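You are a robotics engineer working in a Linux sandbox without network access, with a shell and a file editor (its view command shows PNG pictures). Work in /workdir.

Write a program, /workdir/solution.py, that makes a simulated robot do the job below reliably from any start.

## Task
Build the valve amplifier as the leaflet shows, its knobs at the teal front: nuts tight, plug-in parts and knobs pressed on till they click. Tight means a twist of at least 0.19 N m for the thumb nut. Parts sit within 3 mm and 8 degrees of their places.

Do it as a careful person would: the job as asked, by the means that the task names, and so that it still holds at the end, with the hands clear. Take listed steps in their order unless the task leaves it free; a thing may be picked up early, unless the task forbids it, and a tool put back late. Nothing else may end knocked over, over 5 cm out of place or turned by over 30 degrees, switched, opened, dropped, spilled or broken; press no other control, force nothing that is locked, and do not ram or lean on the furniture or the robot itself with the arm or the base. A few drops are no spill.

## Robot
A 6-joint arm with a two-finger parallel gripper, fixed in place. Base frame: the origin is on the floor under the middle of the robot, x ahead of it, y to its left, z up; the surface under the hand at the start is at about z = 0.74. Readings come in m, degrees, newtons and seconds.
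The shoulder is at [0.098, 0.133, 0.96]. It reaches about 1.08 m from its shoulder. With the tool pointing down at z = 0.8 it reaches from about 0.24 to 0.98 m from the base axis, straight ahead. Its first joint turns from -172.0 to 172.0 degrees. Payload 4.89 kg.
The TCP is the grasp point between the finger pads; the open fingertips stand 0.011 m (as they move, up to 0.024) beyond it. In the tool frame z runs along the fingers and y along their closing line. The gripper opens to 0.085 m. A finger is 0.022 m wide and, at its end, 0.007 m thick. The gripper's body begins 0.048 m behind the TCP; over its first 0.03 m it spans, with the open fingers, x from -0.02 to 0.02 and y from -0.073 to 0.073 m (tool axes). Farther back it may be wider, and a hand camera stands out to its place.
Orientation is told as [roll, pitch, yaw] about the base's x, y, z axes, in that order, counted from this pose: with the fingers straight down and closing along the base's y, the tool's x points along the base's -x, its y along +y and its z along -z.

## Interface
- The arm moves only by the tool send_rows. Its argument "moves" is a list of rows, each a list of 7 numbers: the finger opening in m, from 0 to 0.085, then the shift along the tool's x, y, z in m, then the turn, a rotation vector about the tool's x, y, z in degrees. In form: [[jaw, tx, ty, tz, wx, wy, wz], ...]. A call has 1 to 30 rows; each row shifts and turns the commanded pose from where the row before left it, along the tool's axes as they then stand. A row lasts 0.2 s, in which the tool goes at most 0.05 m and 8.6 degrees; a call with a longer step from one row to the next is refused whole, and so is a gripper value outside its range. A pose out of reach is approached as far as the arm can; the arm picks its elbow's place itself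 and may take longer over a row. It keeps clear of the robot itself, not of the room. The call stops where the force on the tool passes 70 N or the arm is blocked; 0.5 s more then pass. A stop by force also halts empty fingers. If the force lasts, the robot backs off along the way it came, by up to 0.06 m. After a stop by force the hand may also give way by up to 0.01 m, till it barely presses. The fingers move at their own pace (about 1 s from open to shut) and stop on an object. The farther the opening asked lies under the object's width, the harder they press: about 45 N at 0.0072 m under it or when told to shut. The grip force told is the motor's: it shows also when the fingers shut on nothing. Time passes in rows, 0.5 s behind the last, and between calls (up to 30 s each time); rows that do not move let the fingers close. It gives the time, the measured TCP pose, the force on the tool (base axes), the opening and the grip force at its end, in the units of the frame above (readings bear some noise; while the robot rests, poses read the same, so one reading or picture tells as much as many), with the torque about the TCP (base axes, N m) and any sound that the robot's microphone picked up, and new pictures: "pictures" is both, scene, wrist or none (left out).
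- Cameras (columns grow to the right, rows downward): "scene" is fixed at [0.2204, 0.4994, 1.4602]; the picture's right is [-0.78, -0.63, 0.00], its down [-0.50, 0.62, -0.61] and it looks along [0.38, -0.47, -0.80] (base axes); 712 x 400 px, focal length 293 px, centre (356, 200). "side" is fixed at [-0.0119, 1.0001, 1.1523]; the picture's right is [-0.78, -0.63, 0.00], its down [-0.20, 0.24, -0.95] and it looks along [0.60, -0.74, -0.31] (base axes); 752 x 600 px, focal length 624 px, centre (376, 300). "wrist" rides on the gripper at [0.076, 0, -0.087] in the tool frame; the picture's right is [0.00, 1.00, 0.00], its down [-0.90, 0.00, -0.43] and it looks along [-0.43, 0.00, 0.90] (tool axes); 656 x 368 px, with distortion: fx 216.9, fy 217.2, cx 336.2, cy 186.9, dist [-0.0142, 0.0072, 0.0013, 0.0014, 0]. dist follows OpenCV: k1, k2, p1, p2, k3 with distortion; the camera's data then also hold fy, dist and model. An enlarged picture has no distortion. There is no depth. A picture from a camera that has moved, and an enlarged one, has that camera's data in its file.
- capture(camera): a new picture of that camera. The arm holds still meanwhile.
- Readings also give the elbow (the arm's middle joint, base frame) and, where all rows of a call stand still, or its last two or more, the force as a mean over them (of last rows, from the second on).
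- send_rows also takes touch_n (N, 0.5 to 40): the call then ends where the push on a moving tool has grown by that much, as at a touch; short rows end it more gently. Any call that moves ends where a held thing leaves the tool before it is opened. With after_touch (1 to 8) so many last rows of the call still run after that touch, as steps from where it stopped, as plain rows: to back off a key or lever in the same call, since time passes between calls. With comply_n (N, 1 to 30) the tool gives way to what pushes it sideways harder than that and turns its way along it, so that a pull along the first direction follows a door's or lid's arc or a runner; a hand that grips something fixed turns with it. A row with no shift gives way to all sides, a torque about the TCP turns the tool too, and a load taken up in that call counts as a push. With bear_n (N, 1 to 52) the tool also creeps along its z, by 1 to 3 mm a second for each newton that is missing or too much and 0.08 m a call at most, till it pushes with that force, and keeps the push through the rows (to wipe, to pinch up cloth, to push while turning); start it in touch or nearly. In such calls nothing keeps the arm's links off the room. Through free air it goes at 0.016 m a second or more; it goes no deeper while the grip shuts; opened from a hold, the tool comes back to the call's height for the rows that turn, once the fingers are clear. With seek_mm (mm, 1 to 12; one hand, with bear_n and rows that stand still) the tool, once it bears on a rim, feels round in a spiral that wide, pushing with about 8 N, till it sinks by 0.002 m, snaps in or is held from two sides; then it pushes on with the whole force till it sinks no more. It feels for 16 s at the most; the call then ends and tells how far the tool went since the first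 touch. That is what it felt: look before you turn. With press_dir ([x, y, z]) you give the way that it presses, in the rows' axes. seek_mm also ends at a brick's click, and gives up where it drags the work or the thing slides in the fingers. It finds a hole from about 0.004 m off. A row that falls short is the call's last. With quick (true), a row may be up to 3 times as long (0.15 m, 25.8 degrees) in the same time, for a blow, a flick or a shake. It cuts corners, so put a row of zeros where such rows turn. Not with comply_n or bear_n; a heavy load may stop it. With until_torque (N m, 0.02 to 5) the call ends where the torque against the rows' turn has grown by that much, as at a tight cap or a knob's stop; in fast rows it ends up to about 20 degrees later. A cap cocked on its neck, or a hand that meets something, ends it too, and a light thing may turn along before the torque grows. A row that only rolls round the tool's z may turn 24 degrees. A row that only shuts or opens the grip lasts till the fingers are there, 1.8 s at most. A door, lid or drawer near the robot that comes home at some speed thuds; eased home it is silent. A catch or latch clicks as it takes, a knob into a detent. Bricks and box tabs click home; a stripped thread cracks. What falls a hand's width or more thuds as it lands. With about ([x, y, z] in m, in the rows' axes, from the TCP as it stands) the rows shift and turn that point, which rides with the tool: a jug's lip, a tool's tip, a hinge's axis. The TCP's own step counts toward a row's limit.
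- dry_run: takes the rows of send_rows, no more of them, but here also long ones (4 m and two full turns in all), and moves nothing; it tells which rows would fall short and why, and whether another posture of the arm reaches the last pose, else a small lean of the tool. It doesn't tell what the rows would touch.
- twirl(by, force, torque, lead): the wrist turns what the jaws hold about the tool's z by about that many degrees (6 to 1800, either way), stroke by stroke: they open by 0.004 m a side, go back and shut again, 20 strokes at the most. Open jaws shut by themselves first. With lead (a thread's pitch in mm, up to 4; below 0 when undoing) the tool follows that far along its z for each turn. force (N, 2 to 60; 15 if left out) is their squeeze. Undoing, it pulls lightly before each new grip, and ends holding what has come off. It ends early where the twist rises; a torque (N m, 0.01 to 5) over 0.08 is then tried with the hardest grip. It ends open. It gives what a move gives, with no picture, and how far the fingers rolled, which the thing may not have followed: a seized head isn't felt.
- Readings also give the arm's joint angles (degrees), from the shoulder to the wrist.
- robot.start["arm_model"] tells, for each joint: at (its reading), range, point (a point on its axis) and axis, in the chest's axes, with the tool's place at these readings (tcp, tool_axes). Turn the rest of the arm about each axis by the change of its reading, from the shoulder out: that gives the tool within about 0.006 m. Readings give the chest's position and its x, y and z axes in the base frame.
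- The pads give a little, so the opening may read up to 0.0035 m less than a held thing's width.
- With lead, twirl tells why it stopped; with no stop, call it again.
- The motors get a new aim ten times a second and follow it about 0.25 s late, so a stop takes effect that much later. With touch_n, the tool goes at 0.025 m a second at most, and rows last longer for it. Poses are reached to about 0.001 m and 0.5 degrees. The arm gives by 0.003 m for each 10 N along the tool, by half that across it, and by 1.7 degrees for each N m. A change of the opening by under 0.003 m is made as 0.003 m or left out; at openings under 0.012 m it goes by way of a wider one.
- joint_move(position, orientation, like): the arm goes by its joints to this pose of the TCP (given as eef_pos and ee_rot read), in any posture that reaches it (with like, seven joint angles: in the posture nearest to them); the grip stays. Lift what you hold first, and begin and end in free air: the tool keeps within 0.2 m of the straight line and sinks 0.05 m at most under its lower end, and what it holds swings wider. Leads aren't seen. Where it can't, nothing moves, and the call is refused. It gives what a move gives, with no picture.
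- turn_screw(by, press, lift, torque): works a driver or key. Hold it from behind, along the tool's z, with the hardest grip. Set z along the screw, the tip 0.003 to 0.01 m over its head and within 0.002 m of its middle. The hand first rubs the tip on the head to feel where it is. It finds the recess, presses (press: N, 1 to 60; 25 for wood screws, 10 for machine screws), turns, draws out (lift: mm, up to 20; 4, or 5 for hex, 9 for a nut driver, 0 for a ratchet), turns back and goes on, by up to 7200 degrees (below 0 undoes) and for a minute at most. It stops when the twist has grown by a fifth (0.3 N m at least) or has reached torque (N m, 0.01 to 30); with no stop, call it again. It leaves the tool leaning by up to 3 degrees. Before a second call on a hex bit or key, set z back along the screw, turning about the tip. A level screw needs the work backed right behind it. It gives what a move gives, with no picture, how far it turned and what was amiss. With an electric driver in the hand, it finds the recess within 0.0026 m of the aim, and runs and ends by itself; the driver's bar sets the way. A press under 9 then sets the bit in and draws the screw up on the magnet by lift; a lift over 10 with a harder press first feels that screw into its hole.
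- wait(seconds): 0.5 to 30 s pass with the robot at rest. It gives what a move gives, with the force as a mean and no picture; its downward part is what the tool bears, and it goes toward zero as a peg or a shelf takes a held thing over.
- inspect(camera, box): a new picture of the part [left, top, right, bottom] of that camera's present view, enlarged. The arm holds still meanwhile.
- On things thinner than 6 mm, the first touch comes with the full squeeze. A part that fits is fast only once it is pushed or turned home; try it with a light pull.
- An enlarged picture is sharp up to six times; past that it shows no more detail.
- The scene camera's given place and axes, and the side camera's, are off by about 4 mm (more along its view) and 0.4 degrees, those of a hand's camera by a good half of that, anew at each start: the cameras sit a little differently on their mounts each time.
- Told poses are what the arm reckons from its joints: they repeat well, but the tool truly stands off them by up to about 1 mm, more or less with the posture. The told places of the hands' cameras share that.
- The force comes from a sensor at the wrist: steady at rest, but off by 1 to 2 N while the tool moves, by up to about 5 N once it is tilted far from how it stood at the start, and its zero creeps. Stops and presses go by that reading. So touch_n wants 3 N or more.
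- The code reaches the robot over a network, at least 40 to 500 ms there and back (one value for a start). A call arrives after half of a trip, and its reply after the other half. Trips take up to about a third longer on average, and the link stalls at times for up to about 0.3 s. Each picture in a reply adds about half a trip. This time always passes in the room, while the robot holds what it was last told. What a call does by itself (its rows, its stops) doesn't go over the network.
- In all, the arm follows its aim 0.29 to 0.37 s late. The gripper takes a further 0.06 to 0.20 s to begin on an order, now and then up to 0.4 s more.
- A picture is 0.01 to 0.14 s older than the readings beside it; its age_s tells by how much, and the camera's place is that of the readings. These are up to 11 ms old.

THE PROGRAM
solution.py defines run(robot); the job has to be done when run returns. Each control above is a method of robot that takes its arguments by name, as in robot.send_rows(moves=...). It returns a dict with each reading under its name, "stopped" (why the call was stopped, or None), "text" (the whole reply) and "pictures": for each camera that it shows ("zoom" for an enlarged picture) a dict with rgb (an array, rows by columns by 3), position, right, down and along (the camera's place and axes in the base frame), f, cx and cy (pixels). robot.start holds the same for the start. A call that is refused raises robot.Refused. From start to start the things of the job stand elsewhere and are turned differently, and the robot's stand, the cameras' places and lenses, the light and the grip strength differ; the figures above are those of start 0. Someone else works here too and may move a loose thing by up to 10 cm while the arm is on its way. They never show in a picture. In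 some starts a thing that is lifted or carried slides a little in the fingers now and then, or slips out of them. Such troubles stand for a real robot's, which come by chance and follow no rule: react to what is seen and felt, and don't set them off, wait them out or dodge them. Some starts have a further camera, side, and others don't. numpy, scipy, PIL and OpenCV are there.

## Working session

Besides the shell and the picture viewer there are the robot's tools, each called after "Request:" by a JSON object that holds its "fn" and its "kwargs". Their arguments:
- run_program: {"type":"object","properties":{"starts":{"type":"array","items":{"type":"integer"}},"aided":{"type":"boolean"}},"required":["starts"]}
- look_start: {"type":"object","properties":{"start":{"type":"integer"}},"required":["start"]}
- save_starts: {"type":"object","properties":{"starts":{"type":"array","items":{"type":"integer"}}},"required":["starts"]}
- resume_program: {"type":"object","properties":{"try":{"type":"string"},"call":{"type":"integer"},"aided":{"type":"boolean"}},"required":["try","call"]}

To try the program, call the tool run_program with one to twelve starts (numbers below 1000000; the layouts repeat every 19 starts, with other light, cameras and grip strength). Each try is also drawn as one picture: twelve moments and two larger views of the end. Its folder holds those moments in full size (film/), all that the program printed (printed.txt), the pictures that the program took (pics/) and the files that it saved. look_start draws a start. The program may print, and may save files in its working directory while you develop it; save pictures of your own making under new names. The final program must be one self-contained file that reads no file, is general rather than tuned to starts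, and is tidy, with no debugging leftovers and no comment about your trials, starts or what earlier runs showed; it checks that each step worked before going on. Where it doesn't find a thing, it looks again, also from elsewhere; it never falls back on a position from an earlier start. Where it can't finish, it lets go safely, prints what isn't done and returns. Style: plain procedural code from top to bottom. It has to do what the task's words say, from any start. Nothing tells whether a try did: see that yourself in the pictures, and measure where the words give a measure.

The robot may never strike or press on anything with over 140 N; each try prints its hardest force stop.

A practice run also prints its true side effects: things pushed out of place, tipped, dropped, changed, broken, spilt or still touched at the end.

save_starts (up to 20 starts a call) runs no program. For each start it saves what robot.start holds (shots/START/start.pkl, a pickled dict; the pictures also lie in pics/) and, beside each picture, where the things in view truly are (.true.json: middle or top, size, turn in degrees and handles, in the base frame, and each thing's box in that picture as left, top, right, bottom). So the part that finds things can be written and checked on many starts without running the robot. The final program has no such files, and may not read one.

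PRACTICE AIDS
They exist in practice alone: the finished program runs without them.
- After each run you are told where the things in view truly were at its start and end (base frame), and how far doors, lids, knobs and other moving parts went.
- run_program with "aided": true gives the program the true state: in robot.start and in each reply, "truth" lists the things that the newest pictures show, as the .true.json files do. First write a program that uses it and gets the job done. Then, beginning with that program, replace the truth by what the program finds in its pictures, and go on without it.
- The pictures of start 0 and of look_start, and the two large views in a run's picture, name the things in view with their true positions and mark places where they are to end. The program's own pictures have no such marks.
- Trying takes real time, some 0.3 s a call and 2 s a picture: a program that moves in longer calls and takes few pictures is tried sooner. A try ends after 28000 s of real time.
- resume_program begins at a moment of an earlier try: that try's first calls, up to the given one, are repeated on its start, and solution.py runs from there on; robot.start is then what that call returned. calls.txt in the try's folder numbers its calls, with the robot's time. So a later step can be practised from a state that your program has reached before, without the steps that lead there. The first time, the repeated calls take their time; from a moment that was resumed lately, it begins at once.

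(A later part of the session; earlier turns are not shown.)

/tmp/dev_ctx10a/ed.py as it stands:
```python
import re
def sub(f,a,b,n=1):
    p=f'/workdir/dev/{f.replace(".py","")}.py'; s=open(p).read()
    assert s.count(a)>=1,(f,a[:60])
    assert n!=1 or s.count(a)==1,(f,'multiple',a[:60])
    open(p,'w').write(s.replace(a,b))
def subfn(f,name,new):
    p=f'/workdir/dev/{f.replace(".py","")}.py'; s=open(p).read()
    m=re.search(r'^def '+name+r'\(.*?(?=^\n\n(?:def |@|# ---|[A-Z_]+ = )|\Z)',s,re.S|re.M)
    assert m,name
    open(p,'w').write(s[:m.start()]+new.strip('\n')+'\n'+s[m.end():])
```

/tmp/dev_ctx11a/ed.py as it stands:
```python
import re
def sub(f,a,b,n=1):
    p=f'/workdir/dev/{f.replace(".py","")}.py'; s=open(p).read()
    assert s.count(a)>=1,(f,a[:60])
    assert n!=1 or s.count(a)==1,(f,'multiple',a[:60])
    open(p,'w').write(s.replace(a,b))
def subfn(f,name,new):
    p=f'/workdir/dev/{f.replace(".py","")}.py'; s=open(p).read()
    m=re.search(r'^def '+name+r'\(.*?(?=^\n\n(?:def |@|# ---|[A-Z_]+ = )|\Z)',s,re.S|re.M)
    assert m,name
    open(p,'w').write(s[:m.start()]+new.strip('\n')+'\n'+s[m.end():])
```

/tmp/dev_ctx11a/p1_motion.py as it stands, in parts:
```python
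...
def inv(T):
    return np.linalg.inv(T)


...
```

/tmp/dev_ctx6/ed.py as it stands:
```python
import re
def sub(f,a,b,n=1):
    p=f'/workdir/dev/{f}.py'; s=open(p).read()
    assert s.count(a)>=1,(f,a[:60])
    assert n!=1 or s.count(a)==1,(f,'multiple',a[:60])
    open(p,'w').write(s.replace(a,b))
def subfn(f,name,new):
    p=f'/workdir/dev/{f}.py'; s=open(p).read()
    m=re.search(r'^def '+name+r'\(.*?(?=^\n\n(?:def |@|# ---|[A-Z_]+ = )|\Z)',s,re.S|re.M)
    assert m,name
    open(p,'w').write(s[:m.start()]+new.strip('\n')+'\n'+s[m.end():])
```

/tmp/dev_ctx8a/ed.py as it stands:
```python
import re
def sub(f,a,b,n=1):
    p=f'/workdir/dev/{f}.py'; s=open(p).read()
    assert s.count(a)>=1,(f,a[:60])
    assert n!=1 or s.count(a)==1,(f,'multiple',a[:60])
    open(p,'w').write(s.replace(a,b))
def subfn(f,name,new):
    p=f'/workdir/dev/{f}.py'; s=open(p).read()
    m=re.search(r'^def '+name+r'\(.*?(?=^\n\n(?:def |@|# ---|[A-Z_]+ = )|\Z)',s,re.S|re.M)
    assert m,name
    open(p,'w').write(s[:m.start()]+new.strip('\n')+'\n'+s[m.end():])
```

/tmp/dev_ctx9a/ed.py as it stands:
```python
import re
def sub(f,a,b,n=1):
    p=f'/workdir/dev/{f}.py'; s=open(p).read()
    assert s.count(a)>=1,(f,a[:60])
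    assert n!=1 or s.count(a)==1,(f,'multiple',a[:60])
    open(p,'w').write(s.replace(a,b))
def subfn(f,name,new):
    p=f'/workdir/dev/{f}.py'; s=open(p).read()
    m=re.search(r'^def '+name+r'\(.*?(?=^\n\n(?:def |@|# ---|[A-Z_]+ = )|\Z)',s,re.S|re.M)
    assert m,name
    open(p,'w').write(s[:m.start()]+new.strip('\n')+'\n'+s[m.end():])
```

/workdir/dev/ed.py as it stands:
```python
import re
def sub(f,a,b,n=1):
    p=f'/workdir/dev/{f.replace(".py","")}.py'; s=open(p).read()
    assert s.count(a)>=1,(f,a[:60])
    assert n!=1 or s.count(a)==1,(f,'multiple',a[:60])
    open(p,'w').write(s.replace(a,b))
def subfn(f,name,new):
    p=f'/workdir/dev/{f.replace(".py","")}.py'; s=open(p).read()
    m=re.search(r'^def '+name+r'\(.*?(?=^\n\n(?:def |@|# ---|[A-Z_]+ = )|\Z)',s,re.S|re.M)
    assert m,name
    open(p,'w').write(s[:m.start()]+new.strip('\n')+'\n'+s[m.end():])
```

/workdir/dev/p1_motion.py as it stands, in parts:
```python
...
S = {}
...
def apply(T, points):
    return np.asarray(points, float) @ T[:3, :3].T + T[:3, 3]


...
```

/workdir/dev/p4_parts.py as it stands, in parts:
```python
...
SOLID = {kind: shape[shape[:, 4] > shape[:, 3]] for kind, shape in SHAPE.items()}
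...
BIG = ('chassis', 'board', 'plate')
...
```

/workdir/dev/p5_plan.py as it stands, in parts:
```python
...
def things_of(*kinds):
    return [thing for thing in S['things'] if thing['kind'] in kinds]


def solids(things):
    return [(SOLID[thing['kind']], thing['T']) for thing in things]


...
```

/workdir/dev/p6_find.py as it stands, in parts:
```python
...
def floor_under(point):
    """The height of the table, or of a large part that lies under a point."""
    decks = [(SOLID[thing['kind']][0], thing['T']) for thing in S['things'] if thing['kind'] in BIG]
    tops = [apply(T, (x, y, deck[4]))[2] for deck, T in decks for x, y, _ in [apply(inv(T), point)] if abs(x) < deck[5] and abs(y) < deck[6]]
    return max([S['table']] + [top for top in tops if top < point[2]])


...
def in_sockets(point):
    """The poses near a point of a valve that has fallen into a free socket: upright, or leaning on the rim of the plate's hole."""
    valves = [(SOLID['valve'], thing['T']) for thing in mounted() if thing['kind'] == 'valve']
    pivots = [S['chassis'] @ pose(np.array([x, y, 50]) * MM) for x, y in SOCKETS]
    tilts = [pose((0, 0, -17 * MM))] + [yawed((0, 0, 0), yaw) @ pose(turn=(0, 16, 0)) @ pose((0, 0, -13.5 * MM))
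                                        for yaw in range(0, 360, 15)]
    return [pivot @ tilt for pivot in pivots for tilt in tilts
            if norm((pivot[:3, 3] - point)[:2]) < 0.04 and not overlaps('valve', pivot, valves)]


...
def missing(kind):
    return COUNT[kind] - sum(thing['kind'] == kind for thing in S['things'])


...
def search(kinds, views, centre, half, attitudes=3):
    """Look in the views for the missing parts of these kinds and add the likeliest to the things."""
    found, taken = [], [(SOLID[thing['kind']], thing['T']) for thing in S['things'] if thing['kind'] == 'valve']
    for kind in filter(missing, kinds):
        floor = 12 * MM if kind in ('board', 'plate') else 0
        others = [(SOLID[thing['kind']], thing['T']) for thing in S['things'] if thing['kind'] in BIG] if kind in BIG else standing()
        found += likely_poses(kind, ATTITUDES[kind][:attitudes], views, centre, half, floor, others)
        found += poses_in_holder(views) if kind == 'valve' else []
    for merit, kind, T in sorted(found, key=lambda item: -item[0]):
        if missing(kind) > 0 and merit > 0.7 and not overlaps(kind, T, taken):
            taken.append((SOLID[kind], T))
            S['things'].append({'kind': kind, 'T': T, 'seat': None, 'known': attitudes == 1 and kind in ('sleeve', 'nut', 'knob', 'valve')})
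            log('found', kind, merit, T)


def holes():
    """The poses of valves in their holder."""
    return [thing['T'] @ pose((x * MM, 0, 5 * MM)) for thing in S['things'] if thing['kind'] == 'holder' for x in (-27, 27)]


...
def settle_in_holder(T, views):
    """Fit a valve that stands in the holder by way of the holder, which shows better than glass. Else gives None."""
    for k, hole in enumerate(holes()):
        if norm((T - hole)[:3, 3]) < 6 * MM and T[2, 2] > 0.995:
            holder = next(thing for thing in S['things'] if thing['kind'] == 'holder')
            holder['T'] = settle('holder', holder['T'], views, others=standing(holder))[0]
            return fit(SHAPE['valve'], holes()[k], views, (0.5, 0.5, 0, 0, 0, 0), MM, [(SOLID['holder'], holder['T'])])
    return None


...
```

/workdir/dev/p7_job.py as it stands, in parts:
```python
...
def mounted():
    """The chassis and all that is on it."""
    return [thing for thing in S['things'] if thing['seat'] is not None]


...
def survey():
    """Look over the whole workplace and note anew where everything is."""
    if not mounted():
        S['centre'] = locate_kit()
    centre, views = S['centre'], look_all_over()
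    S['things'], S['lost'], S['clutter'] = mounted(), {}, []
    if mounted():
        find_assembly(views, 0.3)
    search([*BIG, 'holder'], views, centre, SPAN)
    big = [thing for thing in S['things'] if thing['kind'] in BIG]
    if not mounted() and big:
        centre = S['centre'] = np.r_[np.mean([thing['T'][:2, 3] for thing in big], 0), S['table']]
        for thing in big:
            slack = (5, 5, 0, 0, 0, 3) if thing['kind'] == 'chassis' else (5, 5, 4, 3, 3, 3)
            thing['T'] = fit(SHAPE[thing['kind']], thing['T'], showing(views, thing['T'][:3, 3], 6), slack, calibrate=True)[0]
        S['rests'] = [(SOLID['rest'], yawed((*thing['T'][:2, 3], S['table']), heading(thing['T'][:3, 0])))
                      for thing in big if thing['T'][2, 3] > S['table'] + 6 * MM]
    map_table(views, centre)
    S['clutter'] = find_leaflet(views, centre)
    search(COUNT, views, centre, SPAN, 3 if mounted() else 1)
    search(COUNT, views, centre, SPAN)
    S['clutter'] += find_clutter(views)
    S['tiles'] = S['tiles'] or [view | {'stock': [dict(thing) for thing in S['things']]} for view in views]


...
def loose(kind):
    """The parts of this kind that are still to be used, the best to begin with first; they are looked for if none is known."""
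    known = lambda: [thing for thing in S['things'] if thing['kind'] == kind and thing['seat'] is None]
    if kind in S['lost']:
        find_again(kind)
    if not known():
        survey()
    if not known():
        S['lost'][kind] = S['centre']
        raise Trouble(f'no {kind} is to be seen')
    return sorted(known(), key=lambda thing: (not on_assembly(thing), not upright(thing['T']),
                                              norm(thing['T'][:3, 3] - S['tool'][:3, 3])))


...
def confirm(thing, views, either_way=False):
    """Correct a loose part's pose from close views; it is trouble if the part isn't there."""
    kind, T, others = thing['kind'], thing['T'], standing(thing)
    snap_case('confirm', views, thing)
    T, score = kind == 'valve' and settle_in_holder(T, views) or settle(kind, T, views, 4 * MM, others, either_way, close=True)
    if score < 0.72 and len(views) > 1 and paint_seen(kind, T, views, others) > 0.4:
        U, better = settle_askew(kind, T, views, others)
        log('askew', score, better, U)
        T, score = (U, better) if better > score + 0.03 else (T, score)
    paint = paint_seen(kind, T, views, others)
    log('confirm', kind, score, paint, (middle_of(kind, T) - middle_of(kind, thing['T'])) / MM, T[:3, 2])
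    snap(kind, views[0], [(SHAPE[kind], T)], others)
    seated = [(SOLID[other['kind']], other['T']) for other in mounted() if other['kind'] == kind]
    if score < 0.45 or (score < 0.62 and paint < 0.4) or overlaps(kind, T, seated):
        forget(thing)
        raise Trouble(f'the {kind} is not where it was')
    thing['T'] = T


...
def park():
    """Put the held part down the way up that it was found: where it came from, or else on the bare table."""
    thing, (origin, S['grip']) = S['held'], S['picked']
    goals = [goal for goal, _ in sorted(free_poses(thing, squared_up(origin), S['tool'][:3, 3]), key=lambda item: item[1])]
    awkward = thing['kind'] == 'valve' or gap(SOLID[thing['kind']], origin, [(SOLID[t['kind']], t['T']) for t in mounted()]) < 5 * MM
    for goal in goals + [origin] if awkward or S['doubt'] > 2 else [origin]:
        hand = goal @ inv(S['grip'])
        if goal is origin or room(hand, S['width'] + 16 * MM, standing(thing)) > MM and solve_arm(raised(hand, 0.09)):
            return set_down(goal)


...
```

```bash
cd /workdir; python3 - <<'E'
exec(open('/workdir/dev/ed.py').read())
sub('p6_find',"""    decks = [(SOLID[thing['kind']][0], thing['T']) for thing in S['things'] if thing['kind'] in BIG]
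    tops = [apply(T, (x, y, deck[4]))[2] for deck, T in decks for x, y, _ in [apply(inv(T), point)] if abs(x) < deck[5] and abs(y) < deck[6]]
    return max([S['table']] + [top for top in tops if top < point[2]])
""","""    floor = S['table']
    for shape, T in solids(things_of(*BIG)):
        x, y, _ = apply(inv(T), point)
        top = apply(T, (x, y, shape[0, 4]))[2]
        if abs(x) < shape[0, 5] and abs(y) < shape[0, 6] and floor < top < point[2]:
            floor = top
    return floor
""")
sub('p6_find',"[(SOLID[thing['kind']], thing['T']) for thing in S['things'] if thing['kind'] == 'valve']","solids(things_of('valve'))")
sub('p6_find',"[(SOLID[thing['kind']], thing['T']) for thing in S['things'] if thing['kind'] in BIG] if","solids(things_of(*BIG)) if")
sub('p6_find',"for thing in S['things'] if thing['kind'] == 'holder' for x in","for thing in things_of('holder') for x in")
sub('p6_find',"next(thing for thing in S['things'] if thing['kind'] == 'holder')","things_of('holder')[0]")
sub('p6_find',"[(SOLID['valve'], thing['T']) for thing in mounted() if thing['kind'] == 'valve']","solids(thing for thing in mounted() if thing['kind'] == 'valve')")
sub('p6_find',"sum(thing['kind'] == kind for thing in S['things'])","len(things_of(kind))")
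sub('p7_job',"big = [thing for thing in S['things'] if thing['kind'] in BIG]","big = things_of(*BIG)")
sub('p7_job',"[thing for thing in S['things'] if thing['kind'] == kind and thing['seat'] is None]","[thing for thing in things_of(kind) if thing['seat'] is None]")
sub('p7_job',"[(SOLID[other['kind']], other['T']) for other in mounted() if other['kind'] == kind]","solids(other for other in mounted() if other['kind'] == kind)")
sub('p7_job',"[(SOLID[t['kind']], t['T']) for t in mounted()]","solids(mounted())")
E
awk 'length>120{print FILENAME":"FNR": "$0}' dev/p[1-7]*.py | grep -v ' log(' | sed 's#dev/##'  | cut -c1-175
```

```text
p1_motion.py:113:     chain = np.array([end + k * (elbow - end) for k in (0.45, 0.3, 0.15, 0)] + [(end + wrist) / 2, wrist, centre, centre + 0.07 * z])
p2_shapes.py:29:                 angle = np.arctan2(eye[1] - y, eye[0] - x) + np.arccos(min(1, a / np.hypot(eye[0] - x, eye[1] - y))) * np.array([-1, 1])
p2_shapes.py:66:     is_round, x, y, bottom, top, a, b = shape[(shape[:, 4] - shape[:, 3] > -2 * margin) & (shape[:, 0] != BULB)].T[:, :, None]
p2_shapes.py:89:     return np.array(fingers + [box(0, 0, -60, -47, 36, 2 * min(gap + 46, 76)), box(0, 0, -95, -60, 40, 2 * min(gap + 56, 74)),
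p3_fit.py:27:     return cv2.remap(image, grid, None, cv2.INTER_LINEAR, borderMode=cv2.BORDER_REPLICATE).reshape(pixels.shape[:-1] + image.shape[2:])
p4_parts.py:17:              + [box(x, y, low, 5, w + rim, d + rim) for x, y, w, d in FRAMES.values() for low, rim in ((0, 5.6), (5, 0.8))]
p4_parts.py:22:              + [rod(x, y, 0, 0, size) for places, size in ((STUDS, 7.4), (SHAFTS, 9), (SOCKETS, 26)) for x, y in places],
p4_parts.py:31:     'valve': [rod(0, 0, 8, 53, 21.9, BULB), rod(0, 0, 17.7, 18.3, 19), rod(0, 0, 46.3, 46.9, 19), rod(0, 0, 55.5, 55.5, 15.5),
p4_parts.py:45: COUNT = {'chassis': 1, 'board': 1, 'plate': 1, 'holder': 1, 'capacitor': 2, 'transformer': 1, 'regulator': 1, 'relay': 1,
p4_parts.py:59:     'board': [(x, y, tip, 26.8, 26.8) for x, y in SOCKETS for tip in (7, 12)] + [(*SHAFTS[k], 27, 6, 6) for k in (0, 2)],
p5_plan.py:54:     return min([(arm[1][:, 2] - S['table']).min()] + [distance(shape, apply(inv(U), arm[1])).min() for shape, U in others]) - 0.085
p5_plan.py:80:         if way is None or any(arm_room(P, others) < -0.01 for P in itertools.dropwhile(lambda P: not solve_arm(P), way)):
p5_plan.py:83:         if all(min(gap(shape, P @ G, others), lowest(shape, P @ G)) > (0.003 if near else 0.015) for P in checked for shape, G in bodies):
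p5_plan.py:91:     if S['held'] and (reply['width'] < max(S['width'] - 5 * MM, S['width'] / 3) or 'left the tool' in str(reply['stopped'])):
p5_plan.py:188:         poses = [viewpoint(point, outward + turn, lean, height), viewpoint(point, outward + turn / 2, 15, height + 0.04),
p5_plan.py:213:     return {0: (0, -90 * np.sign(T[2, 0]), 0), 1: (90 * np.sign(T[2, 1]), 0, 0), 2: UPRIGHT if T[2, 2] > 0 else UPSIDE_DOWN}[axis]
p5_plan.py:267:         if level and bite(kind, G, width) > 1.2 * MM and solve_arm(raised(T @ G, 0.1)) and solve_arm(drawn_back(T, G, 0.06)):
p5_plan.py:284:         options += [(cost + effort + 8 * (2 + (T @ G)[2, 2] + (goal @ G)[2, 2]) + 0.2 * turning(goal @ G), G, width, goal)
p5_plan.py:313:                 poses = [T for T in poses if read_map('bare', apply(T, rim)).all() and gap(SOLID[kind], T, others) > 8 * MM]
p5_plan.py:323:     """Grasp, width, goal and whether that is the seat; if not, it is a pose on the table that brings the part nearer to it."""
p5_plan.py:341:             inward = [(goal, cost) for goal, cost in on_table(squared_up(T), 30) if goal[:3, 2] @ unit(S['shoulder'] - goal[:3, 3]) > 0]
p5_plan.py:351:     for yaw, lean, x, z in itertools.product(range(0, 360, 10), (0, -20, 20, -35, 35), range(-15, 16, 5), (-5, -1, 2, 5)):
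p5_plan.py:360:             cost = taper + 3 * np.hypot(skew[0], skew[2]) / (high - low + MM) + 40 * (high - low) + abs(lean) / 200 + abs(x) / 50
p5_plan.py:369:             options.append((cost + 2 * MM / (free + 2 * MM) + 0.1 * S['doubt'] * S['dice'].random(), inv(T) @ hand, width))
p6_find.py:15:     'chassis': ('grey', ''), 'board': ('green', ''), 'plate': ('dark', ''), 'holder': ('wood', 'dull'), 'hem': ('grey', 'tape'),
p6_find.py:43:         view['hsv'] = cv2.cvtColor(np.float32((view['smooth'] ** 2 - 7) * (0.638, 0.844, 1) / S['tint']), cv2.COLOR_RGB2HSV)
p6_find.py:47:         view[name] = ((hue - h0) % 360 <= h1 - h0) & (saturation >= s0) & (saturation <= s1) & (value >= v0) & (value < v1)
p6_find.py:68:     grid = T[:3, 3] + np.linspace(MM, 8 * MM, 29)[:, None, None] * T[:3, 2] + np.linspace(-7 * MM, 7 * MM, 29)[:, None] * across
p6_find.py:159:     return [(best[i, j], yawed((*(corner + CELL * np.array([i, j])), floor), yaws[np.argmax([s[i, j] for s in scores])]) @ rest)
p6_find.py:185:             fits.append(fit(SHAPE[kind], slide_onto_edges(SHAPE[kind], start, views, 6 * MM, others), views, slack, MM, others))
p6_find.py:223:     values = sum(weight * sample(mask, hub + scale * rim) for scale, weight in ((0.5, 0.5), (1 - margin, 1), (1 + margin, -1)))
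p6_find.py:228:     """Poses at any slant near a point in which a part's outline meets that of the colours, by a random search; the best first."""
p6_find.py:237:         centres, turns = centres[parents] + 0.6 * radius * noise[:, :3], Rotation.from_rotvec(noise[:, 3:]) * turns[parents]
p6_find.py:245:     return [unrolled(kind, pose(centre, turn) @ pose(-middle)) for centre, turn in zip(centres, turns.as_rotvec(degrees=True))]
p6_find.py:256:     """The poses near a point of a valve that has fallen into a free socket: upright, or leaning on the rim of the plate's hole."""
p6_find.py:303:     return score - 0.4 * (1 - paint_seen(kind, T, views, standing() if kind not in BIG else ())) - 0.15 * doubted(kind, T)
p6_find.py:312:             if near and not overlaps(kind, T, others) and (kind not in BLOCKS + ROUND or read_map('workplace', middle_of(kind, T))):
p6_find.py:313:                 T, score = settle(kind, T, near, 6 * MM if kind in BIG else 4 * MM, either_way=kind in (*MARKS, 'relay', 'valve'))
p6_find.py:314:                 found.append((merit_of(kind, T, near, score + 0.6 * match) - 0.3 * norm((T[:3, 3] - centre)[:2]), kind, T))
p6_find.py:319:     """Give a view the colour 'fresh': a part's colours where an earlier picture from the same place showed something else."""
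p6_find.py:321:     before = sample(earlier['smooth'], project(earlier, locate(view, np.mgrid[:columns, :rows].T, S['table'] + 0.03))[0])
p6_find.py:326:         old['kind'] == thing['kind'] != kind and norm((old['T'] - thing['T'])[:3, 3]) < 8 * MM for old in earlier['stock'])]
p6_find.py:339:         votes.append(cv2.GaussianBlur((fresh + main) / 2 * count / (count + 0.5), (0, 0), blur) - 0.5 * (level - S['table']))
p6_find.py:359:             S['things'].append({'kind': kind, 'T': T, 'seat': None, 'known': attitudes == 1 and kind in ('sleeve', 'nut', 'knob', 'valve')})
p6_find.py:370:     found = [(fit(SHAPE['valve'], T, showing(views, T[:3, 3]), (1, 1, 0, 0, 0, 0), 2 * MM, standing())[1], T) for T in holes()]
p6_find.py:389:         T = yawed(T[:3, 3], heading(T[:3, 0]) + (180 if apply(inv(T), centre)[1] > 0 else 0)) @ pose((0, -9 * MM, 0), (60, 0, 0))
p6_find.py:420:                       for row in range(0, len(blob), 3) for run, in ndimage.find_objects(ndimage.label(blob[row:row + 3].any(0))[0])]
p6_find.py:421:             clutter.append((np.array(strips), pose((*(S['corner'] + CELL * np.array([rows.start, columns.start])), S['table']))))
p7_job.py:86:             thing['T'] = fit(SHAPE[thing['kind']], thing['T'], showing(views, thing['T'][:3, 3], 6), slack, calibrate=True)[0]
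p7_job.py:134:     """Look for a part that has gone: by what has changed since earlier pictures, the nearest first, or else by its colours."""
p7_job.py:136:     tiles = sorted(S['tiles'], key=lambda view: norm(locate(view, np.array(view['rgb'].shape[1::-1]) / 2, S['table']) - point))
p7_job.py:161:     """The parts of this kind that are still to be used, the best to begin with first; they are looked for if none is known."""
p7_job.py:180:     T, score = kind == 'valve' and settle_in_holder(T, views) or settle(kind, T, views, 4 * MM, others, either_way, close=True)
p7_job.py:208:     """The relay's pose with its printed face as the top; where no print shows, the likeliest face that can't be seen."""
p7_job.py:213:         poses = [viewpoint(point, heading(-T[:3, 2]) + off, lean, height, slant) for off in (0, -25, 25) for height in (0.15, 0.19)
p7_job.py:250:     """The held part's pose in the tool frame as the camera sees it, its score, and the score of the pose started from."""
p7_job.py:255:     fits = [fit(shape, pads @ pose(turn=(0, swing, 0)) @ inv(pads) @ view['tool'] @ start, [view], slack, pivot=pads) for swing in swings]
p7_job.py:294:     S['held'], S['width'], S['grip'] = thing, reply['width'], inv(G @ pose(miss[:3, 3] * (1, 0, 1), turn_of(miss) * (0, 1, 0)))
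p7_job.py:347:     goals = [goal for goal, _ in sorted(free_poses(thing, squared_up(origin), S['tool'][:3, 3]), key=lambda item: item[1])]
p7_job.py:360:         options = [raised(hover @ pose((x, y, 0)), z) for x in (0, -0.06, 0.06) for y in (-0.17, -0.12, 0.12, 0.17) for z in (0.03, 0.08)]
p7_job.py:361:         options = [T for T in options if room(T, S['width'], standing(thing)) > 0.01 and gap(SOLID[thing['kind']], T @ S['grip'], standing(thing)) > 0.01]
p7_job.py:363:         sight = lambda T: in_sight(dict(lens, told=T @ S['mount'], tool=T), points, [(SOLID[thing['kind']], T @ S['grip'])]).mean()
p7_job.py:534:     S.update(robot=robot, things=[], clutter=[], rests=[], lost={}, refuted=[], held=None, jaw=OPEN, table=0.74, centre=None,
p7_job.py:535:              tint=np.array([85.0, 115.0, 140.0]), twist=np.eye(4), certainty=np.diag(np.array([1.5, 1.5, 4, 0.4, 0.4, 0.4]) ** -2.0),
```

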